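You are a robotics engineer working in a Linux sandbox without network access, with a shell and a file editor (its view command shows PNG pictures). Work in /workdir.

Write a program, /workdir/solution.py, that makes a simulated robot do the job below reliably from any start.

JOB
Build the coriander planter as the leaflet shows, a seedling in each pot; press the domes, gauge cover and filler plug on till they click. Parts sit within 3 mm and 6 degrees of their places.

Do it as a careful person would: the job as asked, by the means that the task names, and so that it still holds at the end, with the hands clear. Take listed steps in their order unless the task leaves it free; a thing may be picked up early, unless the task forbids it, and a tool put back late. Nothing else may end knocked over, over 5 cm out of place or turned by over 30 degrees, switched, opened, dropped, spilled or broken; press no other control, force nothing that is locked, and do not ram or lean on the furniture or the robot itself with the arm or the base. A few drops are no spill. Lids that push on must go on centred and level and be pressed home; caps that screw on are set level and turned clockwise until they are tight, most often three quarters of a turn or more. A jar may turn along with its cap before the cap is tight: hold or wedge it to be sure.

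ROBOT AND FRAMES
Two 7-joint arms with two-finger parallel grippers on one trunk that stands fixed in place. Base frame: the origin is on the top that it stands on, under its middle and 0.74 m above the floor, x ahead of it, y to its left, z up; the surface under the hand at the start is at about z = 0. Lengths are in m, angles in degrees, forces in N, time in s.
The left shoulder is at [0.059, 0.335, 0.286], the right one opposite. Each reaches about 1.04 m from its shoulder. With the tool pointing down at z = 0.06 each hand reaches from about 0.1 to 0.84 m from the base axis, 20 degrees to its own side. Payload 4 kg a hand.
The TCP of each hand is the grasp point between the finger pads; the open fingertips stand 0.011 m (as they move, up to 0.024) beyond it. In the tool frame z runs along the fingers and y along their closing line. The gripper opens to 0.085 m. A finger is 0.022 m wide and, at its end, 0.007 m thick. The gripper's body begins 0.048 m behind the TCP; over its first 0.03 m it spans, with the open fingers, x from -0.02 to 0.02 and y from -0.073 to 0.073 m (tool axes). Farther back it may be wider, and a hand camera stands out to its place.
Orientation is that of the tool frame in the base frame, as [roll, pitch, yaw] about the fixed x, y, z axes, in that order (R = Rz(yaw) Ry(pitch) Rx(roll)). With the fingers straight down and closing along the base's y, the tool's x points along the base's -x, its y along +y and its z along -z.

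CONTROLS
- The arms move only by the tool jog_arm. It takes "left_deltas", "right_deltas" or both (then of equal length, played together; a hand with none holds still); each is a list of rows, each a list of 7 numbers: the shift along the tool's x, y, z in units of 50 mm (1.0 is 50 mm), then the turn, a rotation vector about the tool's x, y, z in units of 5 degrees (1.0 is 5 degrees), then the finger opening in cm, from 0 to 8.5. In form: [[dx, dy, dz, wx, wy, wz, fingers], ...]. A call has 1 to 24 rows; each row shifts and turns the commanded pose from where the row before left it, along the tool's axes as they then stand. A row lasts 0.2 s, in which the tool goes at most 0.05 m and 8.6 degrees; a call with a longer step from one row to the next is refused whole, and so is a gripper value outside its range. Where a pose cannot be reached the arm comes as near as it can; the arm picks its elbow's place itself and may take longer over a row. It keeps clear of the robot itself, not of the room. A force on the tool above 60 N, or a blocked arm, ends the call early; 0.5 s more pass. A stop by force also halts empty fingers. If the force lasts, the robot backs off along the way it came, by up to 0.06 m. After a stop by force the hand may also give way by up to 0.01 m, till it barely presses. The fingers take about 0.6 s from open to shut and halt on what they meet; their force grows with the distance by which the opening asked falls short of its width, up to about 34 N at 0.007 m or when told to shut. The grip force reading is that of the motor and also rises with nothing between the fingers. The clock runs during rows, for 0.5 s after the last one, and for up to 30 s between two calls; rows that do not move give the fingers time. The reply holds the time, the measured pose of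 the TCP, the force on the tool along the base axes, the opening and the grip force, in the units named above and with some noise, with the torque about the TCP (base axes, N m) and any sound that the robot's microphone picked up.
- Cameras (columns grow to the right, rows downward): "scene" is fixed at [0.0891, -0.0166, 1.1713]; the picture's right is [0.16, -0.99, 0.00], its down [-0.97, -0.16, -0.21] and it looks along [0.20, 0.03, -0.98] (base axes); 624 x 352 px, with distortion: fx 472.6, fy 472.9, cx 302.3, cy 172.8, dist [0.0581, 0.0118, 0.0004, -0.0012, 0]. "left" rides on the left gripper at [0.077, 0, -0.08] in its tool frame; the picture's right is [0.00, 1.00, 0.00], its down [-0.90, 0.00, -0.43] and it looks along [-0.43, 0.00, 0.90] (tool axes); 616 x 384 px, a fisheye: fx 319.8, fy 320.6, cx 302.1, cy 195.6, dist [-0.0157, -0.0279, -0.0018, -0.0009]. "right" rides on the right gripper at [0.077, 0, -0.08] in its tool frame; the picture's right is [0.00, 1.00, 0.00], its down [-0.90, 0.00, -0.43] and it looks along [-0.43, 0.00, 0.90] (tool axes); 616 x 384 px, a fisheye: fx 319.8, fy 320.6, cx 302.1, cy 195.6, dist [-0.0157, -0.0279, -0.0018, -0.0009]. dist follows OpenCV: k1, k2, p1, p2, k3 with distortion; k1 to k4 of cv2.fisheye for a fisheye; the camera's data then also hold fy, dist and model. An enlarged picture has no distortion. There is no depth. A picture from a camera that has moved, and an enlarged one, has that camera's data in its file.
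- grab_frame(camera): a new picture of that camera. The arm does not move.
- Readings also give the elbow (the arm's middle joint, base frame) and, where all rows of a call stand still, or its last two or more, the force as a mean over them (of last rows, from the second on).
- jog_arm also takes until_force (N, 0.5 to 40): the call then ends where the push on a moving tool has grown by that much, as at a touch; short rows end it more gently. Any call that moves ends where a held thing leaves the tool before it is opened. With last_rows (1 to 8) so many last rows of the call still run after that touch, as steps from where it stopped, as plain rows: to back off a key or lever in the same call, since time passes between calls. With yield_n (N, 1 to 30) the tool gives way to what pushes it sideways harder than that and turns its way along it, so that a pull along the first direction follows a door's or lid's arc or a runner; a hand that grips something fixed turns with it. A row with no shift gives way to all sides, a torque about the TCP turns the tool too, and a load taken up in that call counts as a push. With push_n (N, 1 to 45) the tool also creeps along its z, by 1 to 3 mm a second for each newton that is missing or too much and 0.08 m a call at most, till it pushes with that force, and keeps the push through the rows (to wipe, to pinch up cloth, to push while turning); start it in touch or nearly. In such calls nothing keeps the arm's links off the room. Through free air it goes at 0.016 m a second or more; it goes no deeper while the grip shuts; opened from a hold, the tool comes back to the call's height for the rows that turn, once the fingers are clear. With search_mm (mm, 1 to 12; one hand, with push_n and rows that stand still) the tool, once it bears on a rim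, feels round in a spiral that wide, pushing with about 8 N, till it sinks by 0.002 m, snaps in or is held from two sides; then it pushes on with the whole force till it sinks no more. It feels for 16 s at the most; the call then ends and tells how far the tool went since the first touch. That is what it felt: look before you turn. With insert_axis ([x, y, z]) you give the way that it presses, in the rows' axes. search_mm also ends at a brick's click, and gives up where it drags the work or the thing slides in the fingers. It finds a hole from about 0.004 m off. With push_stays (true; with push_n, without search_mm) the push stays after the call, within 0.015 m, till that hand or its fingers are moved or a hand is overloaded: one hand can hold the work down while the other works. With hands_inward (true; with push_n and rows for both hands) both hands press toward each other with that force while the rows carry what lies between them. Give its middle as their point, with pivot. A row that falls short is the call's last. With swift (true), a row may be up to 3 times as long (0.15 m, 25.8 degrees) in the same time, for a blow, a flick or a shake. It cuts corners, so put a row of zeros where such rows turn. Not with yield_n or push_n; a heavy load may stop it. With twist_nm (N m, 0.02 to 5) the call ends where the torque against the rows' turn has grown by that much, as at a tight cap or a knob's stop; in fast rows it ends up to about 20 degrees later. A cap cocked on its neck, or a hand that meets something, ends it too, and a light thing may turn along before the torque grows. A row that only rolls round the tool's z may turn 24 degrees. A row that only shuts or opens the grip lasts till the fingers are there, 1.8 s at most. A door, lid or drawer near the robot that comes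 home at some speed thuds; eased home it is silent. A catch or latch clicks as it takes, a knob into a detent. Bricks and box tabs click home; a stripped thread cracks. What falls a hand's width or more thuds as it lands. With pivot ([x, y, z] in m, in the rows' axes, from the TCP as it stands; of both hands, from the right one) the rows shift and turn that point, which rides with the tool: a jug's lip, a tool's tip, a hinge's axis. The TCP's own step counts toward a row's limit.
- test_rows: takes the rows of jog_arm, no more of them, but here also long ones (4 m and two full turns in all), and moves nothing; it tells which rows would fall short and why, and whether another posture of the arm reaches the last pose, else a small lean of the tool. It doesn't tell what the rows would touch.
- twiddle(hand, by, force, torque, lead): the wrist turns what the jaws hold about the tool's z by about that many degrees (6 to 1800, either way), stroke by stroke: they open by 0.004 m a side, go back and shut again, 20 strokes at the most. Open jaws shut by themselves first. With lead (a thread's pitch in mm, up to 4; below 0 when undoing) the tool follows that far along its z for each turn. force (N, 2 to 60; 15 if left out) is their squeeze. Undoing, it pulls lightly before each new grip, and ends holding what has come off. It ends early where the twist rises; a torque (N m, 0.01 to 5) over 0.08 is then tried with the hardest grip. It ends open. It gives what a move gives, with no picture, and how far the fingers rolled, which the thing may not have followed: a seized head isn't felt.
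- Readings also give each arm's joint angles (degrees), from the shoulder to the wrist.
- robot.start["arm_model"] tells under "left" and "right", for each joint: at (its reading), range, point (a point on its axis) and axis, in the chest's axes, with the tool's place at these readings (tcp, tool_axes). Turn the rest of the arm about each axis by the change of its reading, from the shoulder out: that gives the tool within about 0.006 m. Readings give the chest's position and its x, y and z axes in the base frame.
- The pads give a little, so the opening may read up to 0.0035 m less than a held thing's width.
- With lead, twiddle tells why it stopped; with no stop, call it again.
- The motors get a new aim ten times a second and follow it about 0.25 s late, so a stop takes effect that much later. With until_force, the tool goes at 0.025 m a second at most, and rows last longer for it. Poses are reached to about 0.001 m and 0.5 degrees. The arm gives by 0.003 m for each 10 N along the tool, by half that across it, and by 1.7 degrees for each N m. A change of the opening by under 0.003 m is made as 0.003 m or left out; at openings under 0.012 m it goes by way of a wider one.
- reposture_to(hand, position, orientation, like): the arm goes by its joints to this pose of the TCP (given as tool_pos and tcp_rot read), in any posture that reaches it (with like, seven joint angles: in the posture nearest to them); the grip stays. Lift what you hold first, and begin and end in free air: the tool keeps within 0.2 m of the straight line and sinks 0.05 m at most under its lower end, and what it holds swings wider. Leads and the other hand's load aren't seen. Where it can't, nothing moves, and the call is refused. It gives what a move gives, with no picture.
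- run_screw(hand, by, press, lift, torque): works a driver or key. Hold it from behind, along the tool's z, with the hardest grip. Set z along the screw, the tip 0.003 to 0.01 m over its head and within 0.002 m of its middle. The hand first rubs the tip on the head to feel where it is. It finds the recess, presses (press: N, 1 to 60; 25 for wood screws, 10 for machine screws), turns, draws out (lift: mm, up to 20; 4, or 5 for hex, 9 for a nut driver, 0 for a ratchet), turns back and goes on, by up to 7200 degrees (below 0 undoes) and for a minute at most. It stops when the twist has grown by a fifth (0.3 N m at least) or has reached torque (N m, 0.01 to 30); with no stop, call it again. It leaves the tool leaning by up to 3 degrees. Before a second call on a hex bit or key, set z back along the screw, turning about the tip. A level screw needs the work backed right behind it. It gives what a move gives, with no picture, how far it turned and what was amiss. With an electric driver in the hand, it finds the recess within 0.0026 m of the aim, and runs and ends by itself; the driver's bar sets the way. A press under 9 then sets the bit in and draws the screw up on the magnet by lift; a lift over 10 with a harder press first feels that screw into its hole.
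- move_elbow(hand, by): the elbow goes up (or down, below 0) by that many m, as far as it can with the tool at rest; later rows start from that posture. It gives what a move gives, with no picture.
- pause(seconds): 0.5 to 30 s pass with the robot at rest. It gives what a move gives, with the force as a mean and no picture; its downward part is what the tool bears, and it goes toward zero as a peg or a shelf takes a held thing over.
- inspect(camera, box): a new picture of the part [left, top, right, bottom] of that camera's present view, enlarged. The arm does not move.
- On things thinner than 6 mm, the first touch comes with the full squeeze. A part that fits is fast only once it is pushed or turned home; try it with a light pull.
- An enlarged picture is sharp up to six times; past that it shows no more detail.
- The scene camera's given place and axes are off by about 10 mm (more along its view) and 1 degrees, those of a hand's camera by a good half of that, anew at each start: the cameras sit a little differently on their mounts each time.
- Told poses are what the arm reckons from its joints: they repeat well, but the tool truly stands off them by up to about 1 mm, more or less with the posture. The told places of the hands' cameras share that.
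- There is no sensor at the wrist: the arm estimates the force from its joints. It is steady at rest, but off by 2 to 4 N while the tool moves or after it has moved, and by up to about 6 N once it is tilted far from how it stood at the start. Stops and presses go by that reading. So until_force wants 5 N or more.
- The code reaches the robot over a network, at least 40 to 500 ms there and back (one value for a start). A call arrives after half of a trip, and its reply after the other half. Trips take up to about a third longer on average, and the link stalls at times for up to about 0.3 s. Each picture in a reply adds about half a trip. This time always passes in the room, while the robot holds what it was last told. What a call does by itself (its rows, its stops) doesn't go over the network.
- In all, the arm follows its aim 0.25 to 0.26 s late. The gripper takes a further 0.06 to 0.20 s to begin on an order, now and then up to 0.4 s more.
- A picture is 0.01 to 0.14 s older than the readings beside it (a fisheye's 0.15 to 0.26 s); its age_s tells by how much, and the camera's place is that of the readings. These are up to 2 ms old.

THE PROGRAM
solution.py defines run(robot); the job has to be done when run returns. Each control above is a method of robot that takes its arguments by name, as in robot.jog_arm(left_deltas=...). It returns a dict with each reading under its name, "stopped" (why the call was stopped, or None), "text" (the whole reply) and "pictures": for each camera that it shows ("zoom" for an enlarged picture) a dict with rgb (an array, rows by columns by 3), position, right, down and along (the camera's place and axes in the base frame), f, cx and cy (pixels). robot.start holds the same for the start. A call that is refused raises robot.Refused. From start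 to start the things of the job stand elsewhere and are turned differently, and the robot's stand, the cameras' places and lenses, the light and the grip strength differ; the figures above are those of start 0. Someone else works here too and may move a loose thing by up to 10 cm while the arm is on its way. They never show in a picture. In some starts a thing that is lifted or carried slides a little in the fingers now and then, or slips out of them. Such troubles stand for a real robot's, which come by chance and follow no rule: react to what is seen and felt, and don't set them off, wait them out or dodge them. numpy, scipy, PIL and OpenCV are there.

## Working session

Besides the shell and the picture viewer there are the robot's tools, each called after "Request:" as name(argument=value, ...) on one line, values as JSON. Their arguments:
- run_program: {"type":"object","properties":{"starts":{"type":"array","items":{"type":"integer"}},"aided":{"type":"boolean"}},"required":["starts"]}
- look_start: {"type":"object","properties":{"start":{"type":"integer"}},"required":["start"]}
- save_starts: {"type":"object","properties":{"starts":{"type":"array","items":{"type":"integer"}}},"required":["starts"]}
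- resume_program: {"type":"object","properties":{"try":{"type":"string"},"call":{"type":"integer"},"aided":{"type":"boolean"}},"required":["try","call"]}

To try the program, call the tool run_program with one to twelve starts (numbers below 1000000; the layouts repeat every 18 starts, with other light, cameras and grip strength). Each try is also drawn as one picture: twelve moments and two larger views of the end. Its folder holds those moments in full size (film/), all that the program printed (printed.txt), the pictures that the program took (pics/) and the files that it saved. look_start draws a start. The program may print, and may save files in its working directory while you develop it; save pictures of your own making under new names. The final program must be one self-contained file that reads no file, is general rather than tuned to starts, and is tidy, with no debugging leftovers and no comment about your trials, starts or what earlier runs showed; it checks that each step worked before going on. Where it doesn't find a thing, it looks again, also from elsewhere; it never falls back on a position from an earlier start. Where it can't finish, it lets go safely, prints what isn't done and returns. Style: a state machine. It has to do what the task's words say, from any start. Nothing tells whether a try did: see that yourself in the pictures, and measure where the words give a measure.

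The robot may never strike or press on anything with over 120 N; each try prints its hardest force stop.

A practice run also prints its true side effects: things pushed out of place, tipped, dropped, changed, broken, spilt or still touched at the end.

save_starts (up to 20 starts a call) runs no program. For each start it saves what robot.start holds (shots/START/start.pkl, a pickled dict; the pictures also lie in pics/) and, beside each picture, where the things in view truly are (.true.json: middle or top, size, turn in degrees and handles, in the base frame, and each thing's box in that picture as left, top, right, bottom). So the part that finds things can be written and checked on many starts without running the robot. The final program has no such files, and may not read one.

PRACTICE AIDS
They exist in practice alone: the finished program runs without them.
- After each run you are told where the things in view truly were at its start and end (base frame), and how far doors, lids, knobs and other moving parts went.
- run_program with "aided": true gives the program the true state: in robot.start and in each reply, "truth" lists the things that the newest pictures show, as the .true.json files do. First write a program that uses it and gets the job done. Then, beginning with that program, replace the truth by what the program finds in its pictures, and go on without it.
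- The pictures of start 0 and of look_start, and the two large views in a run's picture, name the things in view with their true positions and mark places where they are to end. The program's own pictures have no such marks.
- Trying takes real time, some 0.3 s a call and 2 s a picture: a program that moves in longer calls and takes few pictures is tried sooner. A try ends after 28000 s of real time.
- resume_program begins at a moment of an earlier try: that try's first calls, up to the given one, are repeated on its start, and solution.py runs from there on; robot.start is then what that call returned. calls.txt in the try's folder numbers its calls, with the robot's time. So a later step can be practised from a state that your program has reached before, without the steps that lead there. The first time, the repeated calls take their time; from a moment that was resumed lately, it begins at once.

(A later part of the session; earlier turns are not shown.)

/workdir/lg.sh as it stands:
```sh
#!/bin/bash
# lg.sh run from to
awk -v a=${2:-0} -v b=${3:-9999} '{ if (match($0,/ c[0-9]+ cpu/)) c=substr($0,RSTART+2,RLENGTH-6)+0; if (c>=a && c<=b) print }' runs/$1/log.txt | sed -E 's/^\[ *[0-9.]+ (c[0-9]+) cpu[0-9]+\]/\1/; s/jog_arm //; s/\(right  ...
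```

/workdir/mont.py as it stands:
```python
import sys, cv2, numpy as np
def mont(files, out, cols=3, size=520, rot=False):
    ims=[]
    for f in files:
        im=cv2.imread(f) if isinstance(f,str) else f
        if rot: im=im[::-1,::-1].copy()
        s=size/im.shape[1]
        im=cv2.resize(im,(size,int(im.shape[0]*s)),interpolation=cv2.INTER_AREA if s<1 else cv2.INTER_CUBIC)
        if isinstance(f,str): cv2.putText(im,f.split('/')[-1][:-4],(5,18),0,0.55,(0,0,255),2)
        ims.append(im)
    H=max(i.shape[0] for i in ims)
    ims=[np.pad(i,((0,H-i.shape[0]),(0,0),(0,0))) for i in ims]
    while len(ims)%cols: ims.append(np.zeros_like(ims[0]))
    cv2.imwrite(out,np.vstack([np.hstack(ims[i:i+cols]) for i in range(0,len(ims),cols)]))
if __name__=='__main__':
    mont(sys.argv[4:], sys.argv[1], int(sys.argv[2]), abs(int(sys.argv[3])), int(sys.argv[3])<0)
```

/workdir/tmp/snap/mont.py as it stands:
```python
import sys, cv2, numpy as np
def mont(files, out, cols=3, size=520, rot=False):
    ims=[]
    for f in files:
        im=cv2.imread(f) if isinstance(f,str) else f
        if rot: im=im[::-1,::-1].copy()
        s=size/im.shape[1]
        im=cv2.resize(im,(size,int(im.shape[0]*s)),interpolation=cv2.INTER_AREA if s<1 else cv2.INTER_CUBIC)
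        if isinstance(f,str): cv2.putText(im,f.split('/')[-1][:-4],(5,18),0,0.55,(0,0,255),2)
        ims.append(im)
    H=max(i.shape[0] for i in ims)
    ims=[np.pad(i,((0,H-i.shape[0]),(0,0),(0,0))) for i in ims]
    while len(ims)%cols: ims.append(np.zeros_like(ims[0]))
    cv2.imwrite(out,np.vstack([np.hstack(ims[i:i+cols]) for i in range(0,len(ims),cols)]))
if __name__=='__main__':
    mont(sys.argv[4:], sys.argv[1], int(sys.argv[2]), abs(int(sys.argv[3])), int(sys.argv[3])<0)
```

View /workdir/tmp/a.jpg

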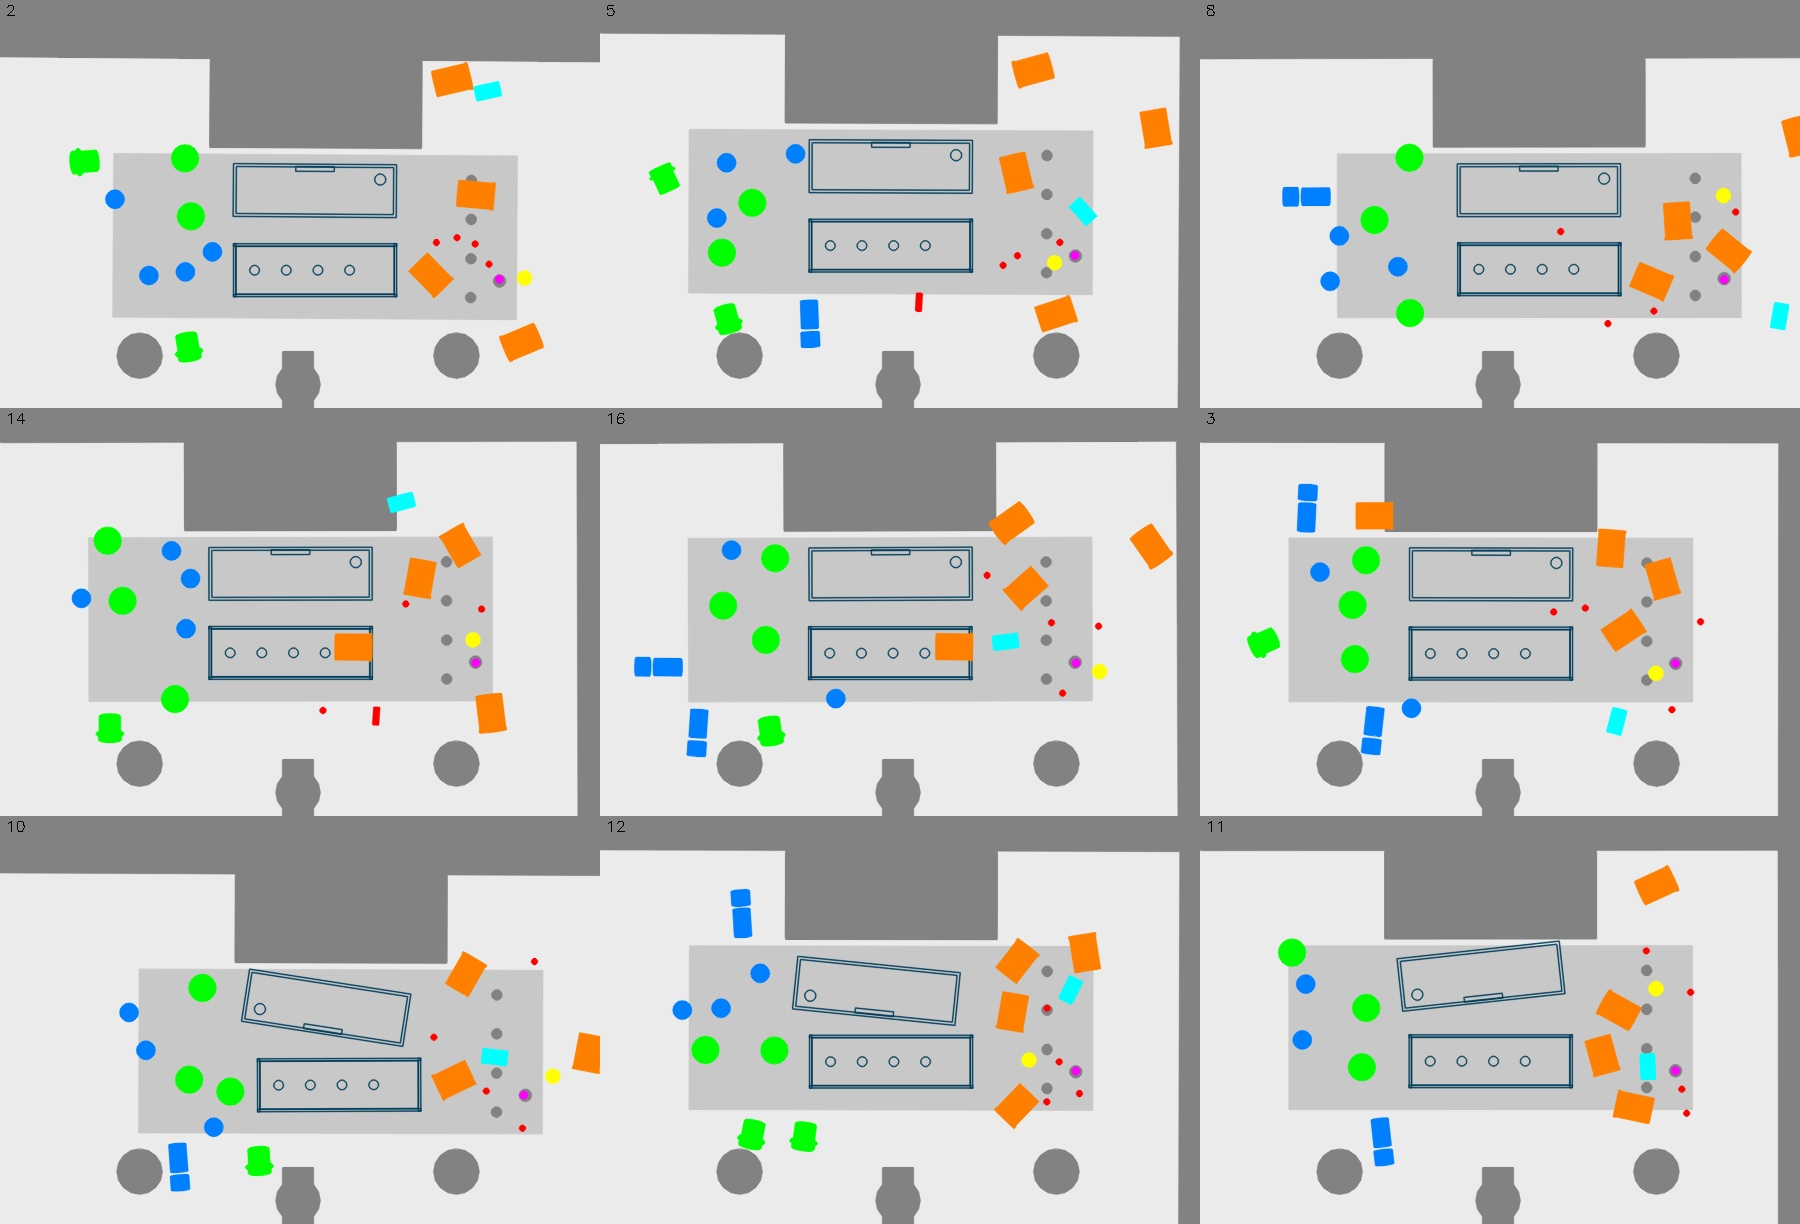

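```bash
cd /workdir && W=220 ./lg.sh 020_start57 672 745; ls runs/020_start57 | tail -22
```

```text
c672 {} [290.0, 14.2, 217.9] F [0.5, 0.0, -0.8] gap 0.0614 
c672 VERIFY right 
c673 check dome [0.1, 1.2, 1.4] tilt 0.7 b0.74/0.9 ok
c673 CHOOSE right 
c674 APPROACH left dome@[577, 260, 26] ax[-0.0, 1.0, 0.02] b0.43
c678 GRASP left dome@[577, 260, 26] ax[-0.0, 1.0, 0.02] b0.43
c684 SETBACK grasp the dome is not where it was seen
c684 SETBACK grasp the dome is not where it was seen
c684 RECOVER left 
c686 CHOOSE left 
c686 APPROACH left dome@[577, 260, 26] ax[-0.0, 1.0, 0.02] b0.43
c690 GRASP left dome@[577, 260, 26] ax[-0.0, 1.0, 0.02] b0.43
c697 SETBACK grasp the dome is not where it was seen
c697 SETBACK grasp the dome is not where it was seen
c697 RECOVER left 
c699 CHOOSE left 
c699 APPROACH left dome@[577, 260, 26] ax[-0.0, 1.0, 0.02] b0.43
c703 GRASP left dome@[577, 260, 26] ax[-0.0, 1.0, 0.02] b0.43
c709 SETBACK grasp the dome is not where it was seen
c709 SETBACK grasp the dome is not where it was seen
c709 RECOVER left 
c711 CHOOSE left 
c711 APPROACH left dome@[577, 260, 26] ax[-0.0, 1.0, 0.02] b0.43
c715 GRASP left dome@[577, 260, 26] ax[-0.0, 1.0, 0.02] b0.43
c722 SETBACK grasp the dome is not where it was seen
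c722 SETBACK grasp the dome is not where it was seen
c722 RECOVER left 
c724 CHOOSE left 
c724 APPROACH left dome@[577, 260, 26] ax[-0.0, 1.0, 0.02] b0.43
c728 GRASP left dome@[577, 260, 26] ax[-0.0, 1.0, 0.02] b0.43
c729 {} [577.6, 271.9, 117.3] F [-13.4, 3.6, 20.1] gap 0.0858 
c729 SETBACK grasp the left arm stopped on its way (it fell short)
c729 SETBACK grasp the left arm stopped on its way (it fell short)
c729 RECOVER left 
c730 {} [577.6, 271.8, 117.2] F [-13.2, 3.5, 19.6] gap 0.0858 
c731 CHOOSE left 
c731 APPROACH left dome@[577, 260, 26] ax[-0.0, 1.0, 0.02] b0.43
c735 GRASP left dome@[577, 260, 26] ax[-0.0, 1.0, 0.02] b0.43
c741 SETBACK grasp the dome is not where it was seen
c741 SETBACK grasp the dome is not where it was seen
c741 RECOVER left 
c743 CHOOSE left 
c743 APPROACH left dome@[577, 260, 26] ax[-0.0, 1.0, 0.02] b0.43
o697_look.jpg
o703_look.jpg
o709_look.jpg
o715_look.jpg
o722_look.jpg
o728_look.jpg
o735_look.jpg
o741_look.jpg
o747_look.jpg
o754_look.jpg
o760_look.jpg
o766_look.jpg
o772_look.jpg
o778_look.jpg
o784_look.jpg
o790_look.jpg
pics
printed.txt
scene038.pkl
solution.py
start.pkl
views.pkl
```

```bash
cd /workdir && W=220 ./lg.sh 020_start64 462 626
```

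```text
c464 GRASP left seedling@[313, 317, 40] ax[-0.0, -0.0, 1.0] b0.81
c466 aim seedling@[313, 317, 40] ax[0.0, -0.0, 1.0] b0.81 shift [0.0, -0.1, -0.0] all 0.78 close 0.79/0.9
c469 {'until_force': 9} [313.3, 316.6, 79.6] F [0.3, 0.1, 0.2] gap 0.0522 
c470 shut 33.6 28.3
c471 held seedling@[313, 317, 40] ax[0.0, -0.0, 1.0] b0.81 gap 33.6 w 35.4 open 51.4 cost 0.0 tilt 0 slant 0 foot [0.0, 0.0, 68.2] ax [-0. -0. -1.]
c471 CARRY left 
c472 {} [286.7, 191.5, 319.7] F [-1.4, -0.4, 0.4] gap 0.0 heard: thud | stopped in row 10 : the held thing left the tool
c472 SETBACK carry the left hand lost its part
c472 RECOVER left 
c476 CHOOSE left 
c477 APPROACH right seedling@[152, 176, 39] ax[-0.0, -0.0, 1.0] b0.88
c481 GRASP right seedling@[153, 176, 40] ax[0.0, -0.0, 1.0] b0.64
c483 aim seedling@[153, 175, 40] ax[0.0, -0.0, 1.0] b0.64 shift [-0.0, 0.0, -0.1] all 0.68 close 0.84/0.9
c486 {'until_force': 9} [152.6, 174.9, 79.7] F [0.5, 0.4, 0.9] gap 0.0511 
c487 shut 33.6 28.7
c488 held seedling@[153, 175, 40] ax[0.0, -0.0, 1.0] b0.64 gap 33.6 w 35.4 open 51.4 cost 0.0 tilt 0 slant 0 foot [0.0, 0.0, 68.2] ax [-0. 0. -1.]
c488 CARRY right 
c490 seat [240.9, -26.8, 54.2] yaw -90.18 b0.93
c491 in hand foot [1.0, 0.3, 67.6] ax [ 0.001 -0.003 -1. ] b0.59 58 57 26 31 33
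c492 {'until_force': 8} [242.0, -27.2, 180.1] F [1.0, 0.2, 1.4] gap 0.0336 
c492 INSERT right 
c493 seat [240.6, -26.8, 54.2] yaw -90.20 b0.93
c493 in hand foot [1.1, 0.1, 67.3] ax [ 0.001 -0.002 -1. ] b0.49 49 48 22 17 21
c494 {'until_force': 7} [241.5, -27.9, 171.6] F [0.6, 0.6, 1.1] gap 0.0336 
c495 {'until_force': 6} [241.3, -27.8, 125.8] F [-0.4, 1.1, 2.1] gap 0.0336 
c495 let go [240.2, -26.9, 58.5] rel seat [0.1, -0.4, 4.3] 
c496 {} [241.6, -27.7, 125.5] F [-1.0, 1.4, 1.0] gap 0.0451 
c497 {} [241.2, -27.9, 195.6] F [-0.3, 1.2, -0.3] gap 0.0451 
c497 VERIFY right 
c498 check seedling [-0.6, -0.4, -0.6] tilt 0.9 b0.40/0.4 ok
c498 CHOOSE right 
c499 APPROACH left seedling@[341, 258, 26] ax[0.93, 0.35, 0.11] b0.95
c503 GRASP left seedling@[341, 257, 26] ax[0.93, 0.35, 0.09] b0.93
c505 aim seedling@[341, 257, 27] ax[0.93, 0.35, 0.09] b0.93 shift [-0.1, 0.0, 0.1] all 0.92 close 0.86/0.9
c508 {'until_force': 9} [363.0, 266.0, 40.0] F [0.0, -0.5, 0.6] gap 0.0511 
c509 shut 33.3 28.3
c510 held seedling@[341, 257, 27] ax[0.93, 0.35, 0.09] b0.93 gap 33.3 w 35.4 open 51.4 cost 4.2 tilt 30 slant 55 foot [-38.5, 0.0, 39.1] ax [ 0.819 -0. -0.574]
c510 RESET left 
c513 in hand foot [-37.9, 0.1, 38.6] ax [ 0.817 -0.004 -0.577] b0.71 
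c514 {'until_force': 7} [347.6, 252.5, 74.0] F [-1.4, 1.1, -0.7] gap 0.0333 
c515 {'until_force': 5} [349.4, 252.4, 65.7] F [-0.8, 1.2, 0.0] gap 0.0333 stopped in row 11 : touch
c515 let go [351.2, 262.1, 12.5] rel seat [-354.7, 109.7, -41.5] 
c517 CHOOSE left 
c517 APPROACH left seedling@[350, 262, 40] ax[-0.0, -0.0, 1.0] b1.00
c521 GRASP left seedling@[351, 262, 40] ax[-0.0, -0.0, 1.0] b0.83
c523 aim seedling@[351, 263, 40] ax[-0.0, -0.0, 1.0] b0.83 shift [0.0, 0.1, -0.0] all 0.84 close 0.82/0.9
c526 {'until_force': 9} [350.7, 262.6, 79.6] F [-0.3, 0.5, 0.3] gap 0.0522 
c527 shut 33.3 28.0
c528 held seedling@[351, 263, 40] ax[-0.0, -0.0, 1.0] b0.83 gap 33.3 w 35.4 open 51.4 cost 0.0 tilt 0 slant 0 foot [-0.0, -0.0, 68.2] ax [-0. -0. -1.]
c528 CARRY left 
c530 seat [240.2, -91.1, 54.2] yaw -89.85 b0.83
c531 in hand foot [1.6, -0.0, 69.7] ax [ 0.004 0. -1. ] b0.69 
c532 {'until_force': 8} [239.3, -92.0, 182.7] F [1.2, 1.3, -0.2] gap 0.0329 
c532 INSERT left 
c533 seat [240.0, -91.4, 54.2] yaw -89.83 b0.79
c533 in hand foot [1.2, -0.1, 69.6] ax [ 0.003 0.001 -1. ] b0.43 43 43 16 21 18
c534 {'until_force': 7} [240.0, -92.9, 173.7] F [-0.7, -0.3, 0.0] gap 0.0329 
c535 {'until_force': 6} [238.0, -92.2, 127.1] F [0.0, -0.2, 0.1] gap 0.0329 
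c535 let go [238.5, -90.5, 57.6] rel seat [-0.9, -1.5, 3.3] 
c536 {} [237.9, -92.3, 127.0] F [0.0, -0.4, -0.2] gap 0.0448 
c537 {} [237.8, -92.2, 197.2] F [-0.5, -0.2, 1.1] gap 0.0448 
c537 VERIFY left 
c538 check seedling [-1.4, 0.1, -0.5] tilt 1.5 b0.28/0.4 BAD
c542 check seedling [-0.8, -0.0, -0.1] tilt 0.9 b0.29/0.7 BAD
c542 SETBACK verify the seedling is not home
c542 RECOVER left 
c552 CHOOSE left 
c552 APPROACH left seedling@[90, 251, 13] ax[-1.0, -0.06, 0.08] b0.94
c557 GRASP left seedling@[89, 251, 15] ax[-0.99, -0.08, 0.09] b0.82
c559 reposture_to {'hand': 'left'} [162.1, 238.0, 74.2] F [-1.1, 0.0, 1.1] gap 0.0847 
c561 aim seedling@[89, 251, 16] ax[-0.99, -0.07, 0.09] b0.82 shift [-0.0, 0.0, 0.0] all 0.86 close 0.91/1.0
c564 {'until_force': 9} [107.2, 247.2, 30.3] F [-1.7, -0.4, 0.4] gap 0.0367 
c565 shut 30.1 29.3
c566 held seedling@[89, 251, 16] ax[-0.99, -0.07, 0.09] b0.82 gap 30.1 w 31.0 open 37.0 cost 12.3 tilt 52 slant 135 foot [-20.3, 0.0, 4.6] ax [ 0.707 -0. 0.707]
c566 RESET left 
c567 REFUSED reposture_to it found no way there; nothing moved {'position': [0.275, 0.067, 0.342], 'orientation': [151.513, 9.556, 12.668], 'like': [-51.406, -14.469, -59.723, 112.555, -43.638, 77.33, -11.785]} [[-119.9,
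c568 reposture_to {'hand': 'left'} [234.3, 140.6, 176.7] F [0.0, 0.9, -1.0] gap 0.0301 
c569 reposture_to {'hand': 'left'} [275.0, 66.5, 342.3] F [-0.5, -1.0, 0.1] gap 0.0301 
c570 reposture_to {'hand': 'left'} [399.0, -21.1, 250.1] F [1.2, -0.8, 1.1] gap 0.0301 
c572 in hand foot [-21.0, -0.0, 6.0] ax [ 0.71 -0. 0.704] b0.91 
c573 {'until_force': 7} [400.0, -20.9, 53.2] F [0.2, -1.4, 0.7] gap 0.0301 
c574 {'until_force': 5} [399.9, -21.2, 43.4] F [-1.1, -1.1, 4.9] gap 0.0301 
c574 let go [404.3, -13.8, 23.4] rel seat [-77.2, 164.5, -30.8] 
c576 CHOOSE left 
c576 APPROACH left seedling@[390, -38, 28] ax[-0.5, -0.86, 0.1] b1.00
c580 GRASP left seedling@[389, -37, 27] ax[-0.5, -0.86, 0.09] b0.80
c582 aim seedling@[389, -37, 28] ax[-0.5, -0.86, 0.09] b0.80 shift [0.0, 0.1, -0.0] all 0.84 close 0.92/0.9
c585 {'until_force': 9} [381.3, -58.5, 44.3] F [-0.1, -0.3, -0.8] gap 0.0511 
c586 shut 33.6 28.2
c587 held seedling@[389, -37, 28] ax[-0.5, -0.86, 0.09] b0.80 gap 33.6 w 35.4 open 51.4 cost 5.0 tilt 26 slant 63 foot [-39.7, -0.0, 37.9] ax [ 0.891 -0. -0.454]
c587 RESET left 
c589 in hand foot [-40.0, 0.6, 37.0] ax [ 0.893 -0.002 -0.451] b0.79 
c590 {'until_force': 7} [397.8, -64.3, 73.3] F [0.2, -2.3, 2.0] gap 0.0336 
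c591 {'until_force': 5} [397.6, -64.2, 64.2] F [0.9, -2.4, 1.7] gap 0.0336 stopped in row 13 : touch
c591 let go [389.5, -77.0, 11.9] rel seat [-14.0, 149.5, -42.4] 
c593 CHOOSE left 
c594 APPROACH right seedling@[390, -78, 40] ax[-0.0, -0.0, 1.0] b1.00
c598 GRASP right seedling@[390, -79, 40] ax[0.0, 0.0, 1.0] b0.83
c600 aim seedling@[390, -79, 40] ax[0.0, 0.0, 1.0] b0.83 shift [0.1, -0.0, 0.0] all 0.82 close 0.79/0.9
c603 {'until_force': 9} [388.7, -79.1, 79.4] F [-1.7, 1.5, 0.5] gap 0.0511 
c604 shut 33.6 29.3
c605 held seedling@[390, -79, 40] ax[0.0, 0.0, 1.0] b0.83 gap 33.6 w 35.4 open 51.4 cost 0.0 tilt 0 slant 0 foot [0.0, -0.0, 68.2] ax [-0. 0. -1.]
c605 CARRY right 
c606 {} [240.7, -89.3, 211.6] F [-0.8, 0.7, 23.6] gap 0.0336 
c606 SETBACK carry the right arm stopped on its way (it fell short)
c606 RECOVER right 
c607 RESET right 
c609 in hand foot [1.7, -0.5, 67.4] ax [-0.004 0.01 -1. ] b0.90 
c610 {'until_force': 7} [390.6, -98.8, 86.5] F [-0.3, 1.0, 0.6] gap 0.0336 
c611 {'until_force': 5} [391.5, -98.8, 79.8] F [-0.6, 1.1, 1.1] gap 0.0336 stopped in row 12 : touch
c611 let go [390.1, -97.7, 12.4] rel seat [6.6, 150.1, -41.9] 
c613 CHOOSE right 
c613 APPROACH right seedling@[390, -98, 40] ax[0.0, -0.0, 1.0] b1.00
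c617 GRASP right seedling@[391, -98, 40] ax[0.0, 0.0, 1.0] b0.79
c619 aim seedling@[391, -98, 40] ax[0.0, -0.0, 1.0] b0.79 shift [-0.0, 0.0, -0.0] all 0.80 close 0.77/0.9
c622 {'until_force': 9} [391.5, -98.3, 80.4] F [-0.7, 0.7, 0.2] gap 0.0511 
c623 shut 33.6 28.5
c624 held seedling@[391, -98, 40] ax[0.0, -0.0, 1.0] b0.79 gap 33.6 w 35.4 open 51.4 cost 0.0 tilt 0 slant 0 foot [0.0, 0.0, 68.2] ax [-0. -0. -1.]
c624 CARRY right 
c625 {} [241.0, -89.5, 212.4] F [-2.7, -0.4, 22.2] gap 0.0336 
c625 SETBACK carry the right arm stopped on its way (it fell short)
c625 RECOVER right 
c626 RESET right 
```

```bash
cd /workdir && python3 mont.py tmp/a.jpg 3 620 runs/020_start57/o678_look.jpg runs/020_start57/o684_look.jpg runs/020_start57/o735_look.jpg runs/020_start64/o538_check.jpg runs/020_start64/o542_check.jpg runs/020_start64/o552_look.jpg; sed -n 1,40p runs/020_start57/log.txt | grep -E "dome|cover|plug"; ls runs/020_start64/o5[45]*
```

```text
  dome@[339, -260, 37] ax[-0.56, 0.83, -0.0] b0.90
  dome@[447, -342, 38] ax[0.96, 0.28, -0.01] b0.88
  dome@[510, -234, 37] ax[-1.0, 0.06, -0.01] b0.87
  dome@[578, 258, 30] ax[-0.0, 1.0, 0.01] b0.42
  filler plug@[250, -328, 24] ax[-0.0, -0.0, 1.0] b0.77
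  gauge cover@[151, -239, 13] ax[0.87, -0.49, 0.04] b0.56
runs/020_start64/o542_check.jpg
runs/020_start64/o552_look.jpg
runs/020_start64/o557_look.jpg
```

View /workdir/tmp/a.jpg

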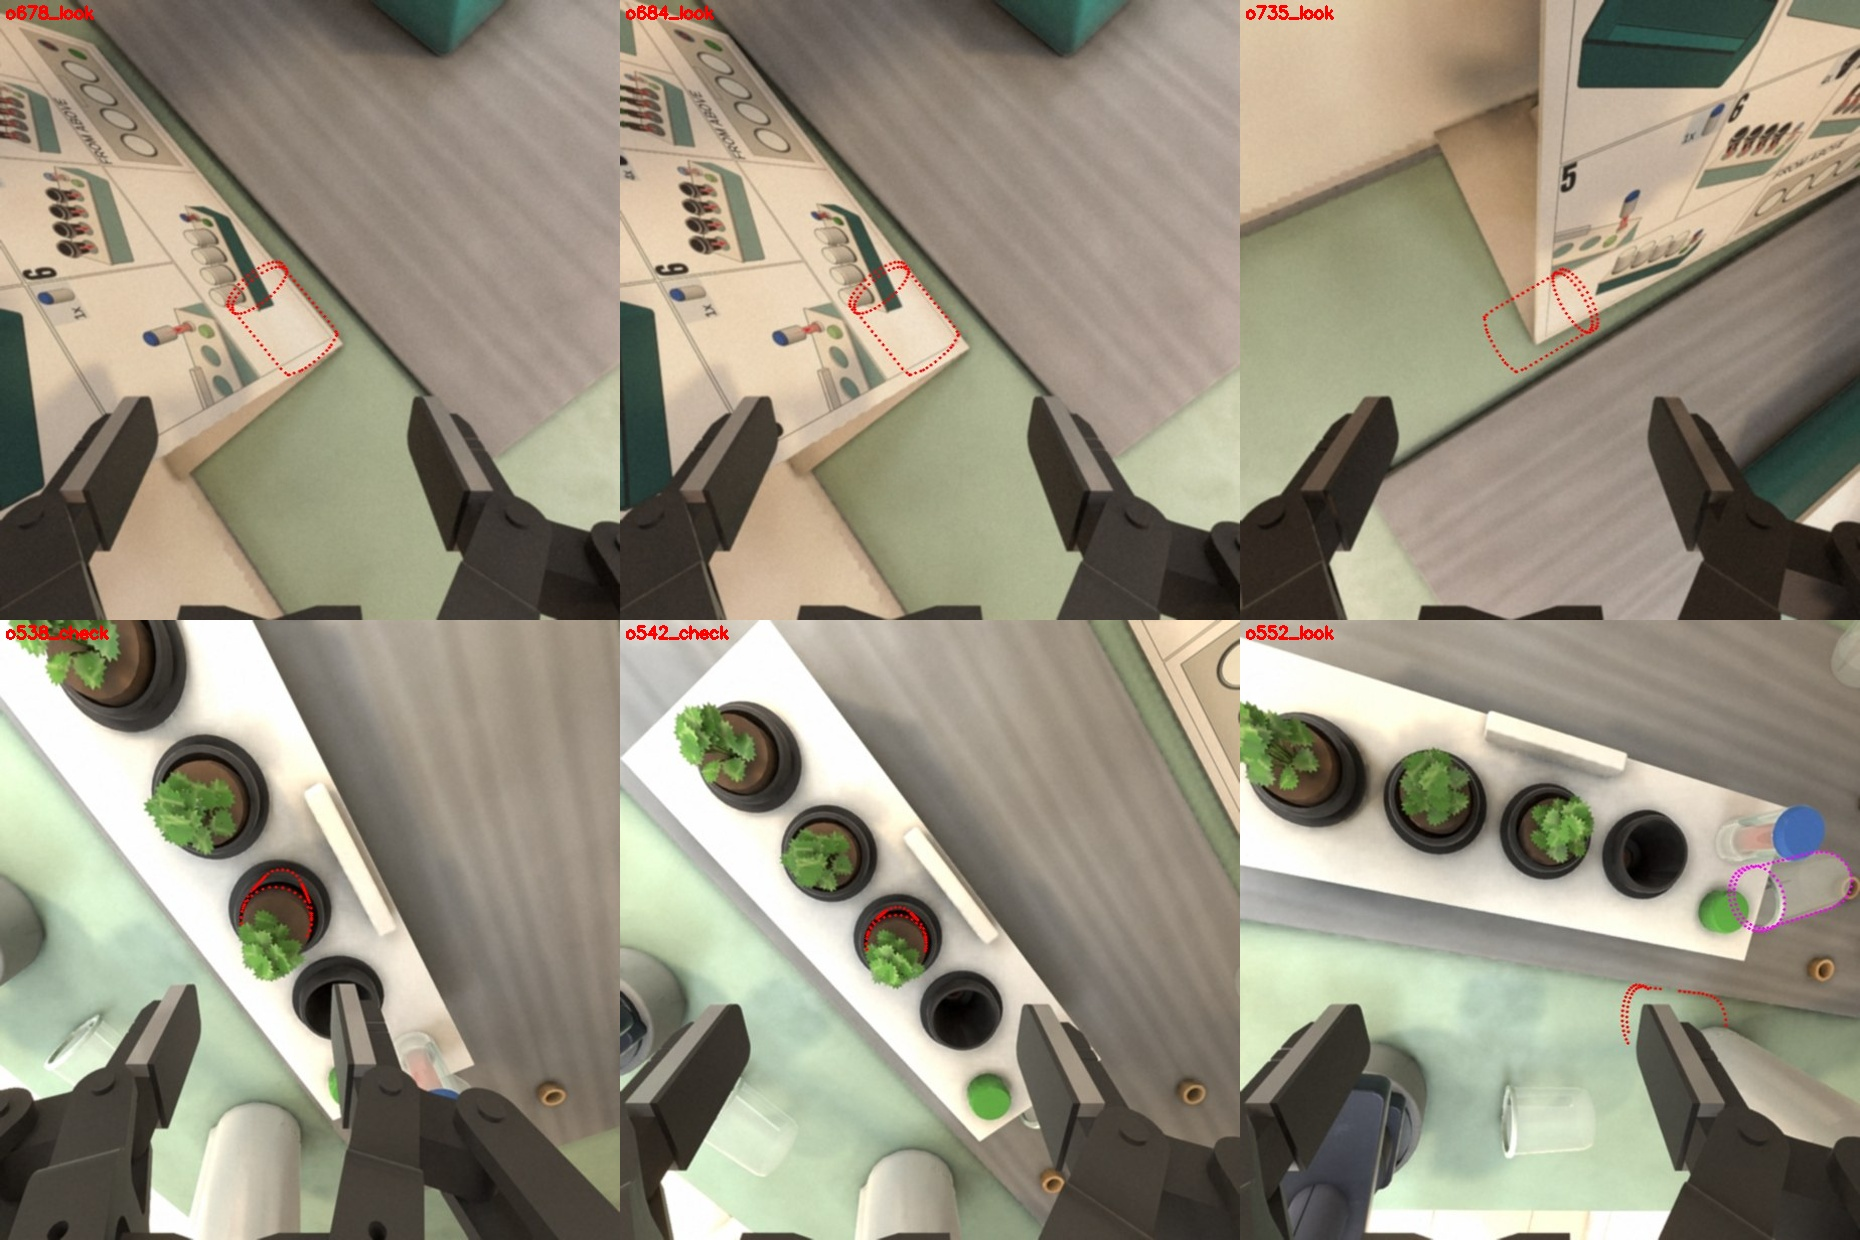

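```bash
cd /workdir && W=200 ./lg.sh 020_start58 143 175 | sed 's/head pan.*//' ; echo; W=200 ./lg.sh 020_start58 196 262 | sed 's/head pan.*//'; echo; W=200 ./lg.sh 020_start61 278 305
```

```text
c143 {} [609.3, -408.3, 115.2] F [2.5, -2.8, 1.5] gap 0.0852 
c144 aim wick@[609, -410, 18] ax[0.0, -0.0, 1.0] b0.92 shift [-0.1, -0.1, -0.1] all 0.91 close 0.93/1.2
c145 {} [609.0, -410.3, 100.9] F [2.0, -0.6, 0.7] gap 0.0276 
c147 {'until_force': 9} [608.7, -410.6, 45.7] F [0.4, -1.8, 0.2] gap 0.0276 
c148 {} [608.7, -410.6, 45.6] F [0.4, -1.8, 0.3] gap 0.012 
c148 shut 12.0 43.6
c149 {} [609.0, -410.8, 95.8] F [-0.3, -2.1, -0.5] gap 0.012 
c149 held wick@[609, -410, 18] ax[0.0, -0.0, 1.0] b0.92 gap 12.0 w 12.0 open 28.0 cost 0.0 tilt 0 slant 0 foot [0.0, 0.0, 45.5] ax [-0. 0. -1.]
c149 CARRY right 
c150 {} [289.2, -157.9, 103.2] F [0.5, -1.3, 1.8] gap 0.012 
c151 seat [290.1, -155.9, 18.1] yaw -89.86 b0.69
c152 in hand foot [-3.3, 1.5, 51.3] ax [ 0.227 -0.01 -0.974] b0.78 43 69 25 11 15
c153 {'until_force': 8} [296.5, -162.4, 92.1] F [1.2, -1.5, 0.6] gap 0.012 
c153 INSERT right 
c154 seat [289.6, -155.4, 18.1] yaw -89.87 b0.70
c154 in hand foot [-3.4, 1.6, 51.9] ax [ 0.265 -0.01 -0.964] b0.73 
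c154 SETBACK insert the wick sits askew in the fingers
c154 RECOVER right 
c155 {} [297.0, -162.9, 182.0] F [0.0, -1.0, -0.2] gap 0.012 
c155 RESET right 
c156 {} [603.0, -421.1, 101.2] F [-0.8, -1.3, -0.1] gap 0.012 
c157 in hand foot [-4.2, 0.8, 51.4] ax [ 0.266 -0.005 -0.964] b0.68 
c158 {'until_force': 7} [604.3, -419.7, 58.1] F [0.9, -1.8, 1.2] gap 0.012 
c159 {'until_force': 5} [605.1, -420.5, 47.3] F [0.9, -1.2, 1.8] gap 0.012 
c159 let go [610.3, -412.5, -3.4] rel seat [257.8, 320.1, -21.5] 
c160 {} [605.0, -420.5, 47.2] F [0.9, -1.2, 1.9] gap 0.0236 
c161 {} [596.4, -437.4, 114.7] F [2.8, 0.1, 0.1] gap 0.0236 
c161 CHOOSE right 
c161 APPROACH right wick@[610, -412, 18] ax[-0.0, -0.0, 1.0] b1.00
c162 {} [570.5, -400.2, 204.9] F [1.2, -3.4, -0.4] gap 0.0848 
c164 {} [604.2, -473.8, 197.5] F [1.4, -0.8, 1.0] gap 0.0848 
c165 GRASP right wick@[611, -409, 18] ax[0.0, -0.0, 1.0] b0.96
c166 {} [611.4, -408.5, 116.1] F [2.4, -2.2, 1.4] gap 0.0848 
c167 aim wick@[611, -410, 18] ax[0.0, -0.0, 1.0] b0.96 shift [-0.2, -0.2, -0.1] all 0.93 close 0.93/1.2
c168 {} [611.9, -410.0, 100.6] F [1.5, -1.8, -0.3] gap 0.0281 
c170 {'until_force': 9} [611.9, -409.7, 45.4] F [1.5, -1.9, 0.3] gap 0.0281 
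c171 {} [611.6, -409.6, 45.1] F [1.1, -0.7, 1.4] gap 0.012 
c171 shut 12.0 43.8
c172 {} [611.0, -409.3, 95.9] F [0.3, -2.2, 1.2] gap 0.012 
c172 held wick@[611, -410, 18] ax[0.0, -0.0, 1.0] b0.96 gap 12.0 w 12.0 open 28.0 cost 0.0 tilt 0 slant 0 foot [0.0, 0.0, 45.5] ax [-0. 0. -1.]
c172 CARRY right 
c173 {} [289.5, -154.4, 103.6] F [1.0, -1.7, 1.0] gap 0.012 
c174 seat [290.4, -155.5, 18.1] yaw -89.92 b0.72
c175 in hand foot [-0.6, 0.3, 46.2] ax [-0.009 -0.002 -1. ] b0.49 46 36 16 17 12

c196 {} [499.5, -84.2, 50.6] F [1.5, -1.6, -0.1] gap 0.01 
c196 shut 10.0 43.7
c197 {} [499.8, -84.3, 100.5] F [0.2, -1.4, -3.0] gap 0.01 
c197 held deck@[456, -84, 28] ax[0.0, 0.0, 1.0] b0.96 gap 10.0 w 10.0 open 26.0 cost 0.0 tilt 0 slant 0 foot [-0.0, -45.0, 38.5] ax [ 0. 0. -1.]
c197 CARRY right 
c198 {} [335.1, -83.0, 150.8] F [1.6, -2.5, -1.2] gap 0.01 
c199 in hand foot [0.5, -44.8, 38.0] ax [-0.013 0.001 -1. ] b0.57 57 35 20 14 12
c200 {'until_force': 8} [334.7, -82.9, 132.2] F [2.1, -3.0, -1.7] gap 0.01 
c200 INSERT right 
c201 seat [290.1, -83.5, 74.0] yaw -89.33 b0.00
c201 in hand foot [0.5, -44.6, 37.8] ax [-0.012 0.002 -1. ] b0.43 52 58 30 12 12
c202 {'until_force': 7} [335.7, -82.1, 123.7] F [1.4, -2.3, -0.3] gap 0.01 
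c203 {'until_force': 6} [335.1, -82.2, 120.2] F [-0.3, -2.7, -0.9] gap 0.01 
c204 {'push_n': 12, 'search_mm': 4} [335.9, -83.3, 113.0] F [0.7, -3.0, 1.4] gap 0.01 the right tool went since the first touch: [0.0009, -0.0011, -0.0052] | 
c204 AGAIN does not go in 4.5
c205 {} [335.7, -83.0, 126.4] F [1.1, -0.4, -3.1] gap 0.01 
c205 INSERT right 
c206 seat [290.1, -83.5, 74.0] yaw -89.33 b0.00
c206 in hand foot [0.1, -44.4, 38.5] ax [ 0.005 0. -1. ] b0.56 67 59 19 17 19
c207 {'until_force': 7} [334.6, -83.1, 124.0] F [0.8, -2.7, 0.1] gap 0.01 
c208 {'until_force': 6} [334.5, -83.0, 116.8] F [1.8, -1.5, 0.3] gap 0.01 
c209 {'push_n': 12, 'search_mm': 4} [335.4, -84.4, 112.3] F [1.0, -1.7, 1.2] gap 0.01 the right tool went since the first touch: [0.0011, -0.0017, -0.0042] | 
c209 let go [291.1, -85.1, 73.6] rel seat [1.6, 1.0, -0.4] 
c210 {} [335.3, -84.4, 112.2] F [3.0, -0.8, -1.0] gap 0.0211 
c211 {} [335.2, -83.3, 182.8] F [2.3, -2.2, -1.4] gap 0.0211 
c211 VERIFY right 
c212 check deck [1.2, 0.8, 0.7] tilt 0.8 b0.73/0.6 ok
c212 CHOOSE right 
c212 APPROACH right float@[269, -471, 67] ax[0.0, -0.0, 1.0] b0.73
c213 {} [285.5, -465.4, 219.6] F [0.3, -2.6, -1.4] gap 0.0848 
c215 {} [216.4, -523.3, 206.1] F [2.2, -2.2, 0.2] gap 0.0848 
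c216 GRASP right float@[268, -470, 67] ax[-0.0, -0.0, 1.0] b0.73
c217 {} [268.8, -469.4, 188.2] F [0.3, -2.9, 2.9] gap 0.0848 
c218 aim float@[269, -471, 67] ax[-0.0, -0.0, 1.0] b0.73 shift [0.5, -0.4, -0.0] all 0.76 close 0.82/0.9
c219 {} [267.9, -471.4, 173.0] F [0.5, -2.6, 0.3] gap 0.0312 
c221 {'until_force': 9} [269.3, -470.5, 118.3] F [1.5, -3.6, 1.6] gap 0.0312 
c222 {} [269.3, -470.5, 118.3] F [1.4, -3.5, 1.8] gap 0.0149 
c222 shut 14.9 43.9
c223 {} [268.8, -470.4, 168.6] F [2.3, -1.5, -0.7] gap 0.0149 
c223 held float@[269, -471, 67] ax[-0.0, -0.0, 1.0] b0.73 gap 14.9 w 15.0 open 31.0 cost 0.0 tilt 1 slant 0 foot [0.0, -0.0, 106.5] ax [ 0. 0. -1.]
c223 CARRY right 
c224 {} [315.3, -218.5, 232.0] F [0.5, -2.3, 0.9] gap 0.0149 
c225 seat [314.8, -221.6, 18.1] yaw -89.65 b0.75
c226 in hand foot [0.2, 1.5, 106.2] ax [-0.007 -0.005 -1. ] b0.50 50 31 34 38 25
c227 {'until_force': 8} [314.6, -220.6, 214.2] F [1.2, -1.4, 0.3] gap 0.0149 
c227 INSERT right 
c228 seat [315.1, -221.6, 18.1] yaw -89.70 b0.65
c228 in hand foot [0.6, 1.0, 106.7] ax [-0.006 0.005 -1. ] b0.57 57 59 37 36 25
c229 {'until_force': 7} [315.3, -220.7, 205.4] F [0.2, -0.4, 1.5] gap 0.0149 
c230 {'until_force': 6} [315.1, -220.8, 133.4] F [1.5, -2.5, 1.1] gap 0.0149 
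c231 {'until_force': 6} [315.1, -220.7, 124.2] F [0.5, -0.3, 1.8] gap 0.0149 
c231 let go [315.9, -222.1, 17.5] rel seat [0.4, 0.8, -0.6] 
c232 {} [315.1, -220.7, 124.2] F [0.6, -0.4, 1.0] gap 0.0264 
c233 {} [314.8, -220.4, 194.5] F [0.4, -0.7, 1.2] gap 0.0264 
c233 VERIFY right 
c234 check float [-0.0, 0.2, -0.4] tilt 0.5 b0.56/0.3 ok
c234 CHOOSE right 
c234 APPROACH right filler plug@[358, -493, 24] ax[-0.0, 0.0, 1.0] b0.74
c235 {} [378.9, -475.7, 217.4] F [0.6, -0.1, 0.4] gap 0.0852 
c237 {} [320.4, -503.9, 216.5] F [2.4, -1.9, 1.0] gap 0.0852 
c238 GRASP right filler plug@[357, -494, 24] ax[0.0, 0.0, 1.0] b0.70
c239 {} [357.4, -493.4, 116.8] F [1.8, -2.0, 0.9] gap 0.0852 
c240 aim filler plug@[356, -494, 24] ax[-0.0, 0.0, 1.0] b0.70 shift [-0.1, -0.2, 0.2] all 0.65 close 0.93/0.7
c241 {} [356.0, -494.7, 104.0] F [1.5, -1.6, -0.8] gap 0.0451 
c243 {'until_force': 9} [355.9, -494.9, 47.3] F [0.9, -1.7, -0.5] gap 0.0451 
c244 {} [356.0, -495.0, 47.4] F [1.0, -1.7, -0.6] gap 0.0 
c244 shut 0.0 35.5
c244 SETBACK grasp the fingers missed the filler plug
c244 SETBACK grasp the fingers missed the filler plug
c244 RECOVER right 
c245 {} [356.0, -495.0, 47.4] F [1.0, -1.8, -0.6] gap 0.012 
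c246 {} [355.6, -494.2, 97.4] F [0.8, 0.3, -0.1] gap 0.012 
c246 CHOOSE right 
c246 APPROACH right filler plug@[356, -494, 24] ax[-0.0, 0.0, 1.0] b0.70
c247 {} [359.2, -511.4, 219.8] F [1.8, -2.1, -0.2] gap 0.0848 
c249 {} [346.5, -455.9, 216.3] F [2.6, -3.8, 0.5] gap 0.0848 
c250 CHOOSE right 
c250 APPROACH right filler plug@[428, -436, 24] ax[-0.0, 0.0, 1.0] b0.83
c251 {} [423.2, -409.5, 218.6] F [0.9, -2.4, -0.2] gap 0.0848 
c253 {} [379.6, -453.1, 213.7] F [0.3, -1.5, 1.5] gap 0.0848 
c254 GRASP right filler plug@[428, -437, 24] ax[0.0, -0.0, 1.0] b0.76
c255 {} [427.9, -438.1, 116.7] F [0.2, -2.0, -0.1] gap 0.0848 
c256 aim filler plug@[428, -438, 24] ax[0.0, -0.0, 1.0] b0.76 shift [-0.0, -0.4, 0.0] all 0.69 close 0.87/0.7
c257 {} [427.6, -438.0, 103.2] F [1.8, -1.7, 1.2] gap 0.046 
c259 {'until_force': 9} [427.9, -438.3, 47.6] F [1.1, -1.4, 0.9] gap 0.046 
c260 {} [427.8, -438.2, 47.6] F [1.2, -0.6, 0.7] gap 0.0288 
c260 shut 28.8 43.7
c261 {} [427.3, -438.3, 97.5] F [0.5, -1.9, 0.1] gap 0.0288 
c261 held filler plug@[428, -438, 24] ax[0.0, -0.0, 1.0] b0.76 gap 28.8 w 29.4 open 45.4 cost 0.1 tilt 0 slant 0 foot [0.0, 0.0, 35.8] ax [ 0. 0. -1.]
c261 CARRY right 
c262 {} [268.1, -220.8, 153.4] F [0.6, -3.2, -0.3] gap 0.0288 

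c278 check pot [0.1, -1.0, -0.1] tilt 0.5 b0.74/0.8 ok
c278 CHOOSE left 
c278 APPROACH left pot@[294, 153, 37] ax[0.0, 0.0, 1.0] b0.84
c282 GRASP left pot@[293, 154, 38] ax[-0.0, 0.0, 1.0] b0.92
c284 aim pot@[294, 154, 38] ax[0.0, 0.0, 1.0] b0.92 shift [0.1, 0.1, -0.2] all 0.90 close 0.82/0.8
c287 {'until_force': 9} [293.3, 154.8, 75.0] F [0.5, -0.7, 1.3] gap 0.0634 
c288 shut 0.0 30.9
c288 SETBACK grasp the fingers missed the pot
c288 SETBACK grasp the fingers missed the pot
c288 RECOVER left 
c290 CHOOSE left 
c290 APPROACH left pot@[294, 154, 38] ax[0.0, 0.0, 1.0] b0.92
c294 CHOOSE left 
c294 APPROACH left pot@[328, 225, 37] ax[0.0, 0.0, 1.0] b0.87
c298 GRASP left pot@[328, 225, 37] ax[-0.0, 0.0, 1.0] b0.92
c300 aim pot@[329, 225, 38] ax[-0.0, 0.0, 1.0] b0.92 shift [0.2, 0.1, -0.1] all 0.91 close 0.81/0.8
c303 {'until_force': 9} [328.5, 225.0, 75.1] F [0.6, -1.1, 1.6] gap 0.0634 
c304 shut 43.2 36.1
c305 held pot@[329, 225, 38] ax[-0.0, 0.0, 1.0] b0.92 gap 43.2 w 46.7 open 62.7 cost 0.0 tilt 0 slant 0 foot [0.0, 0.0, 62.9] ax [ 0. 0. -1.]
c305 CARRY left 
```

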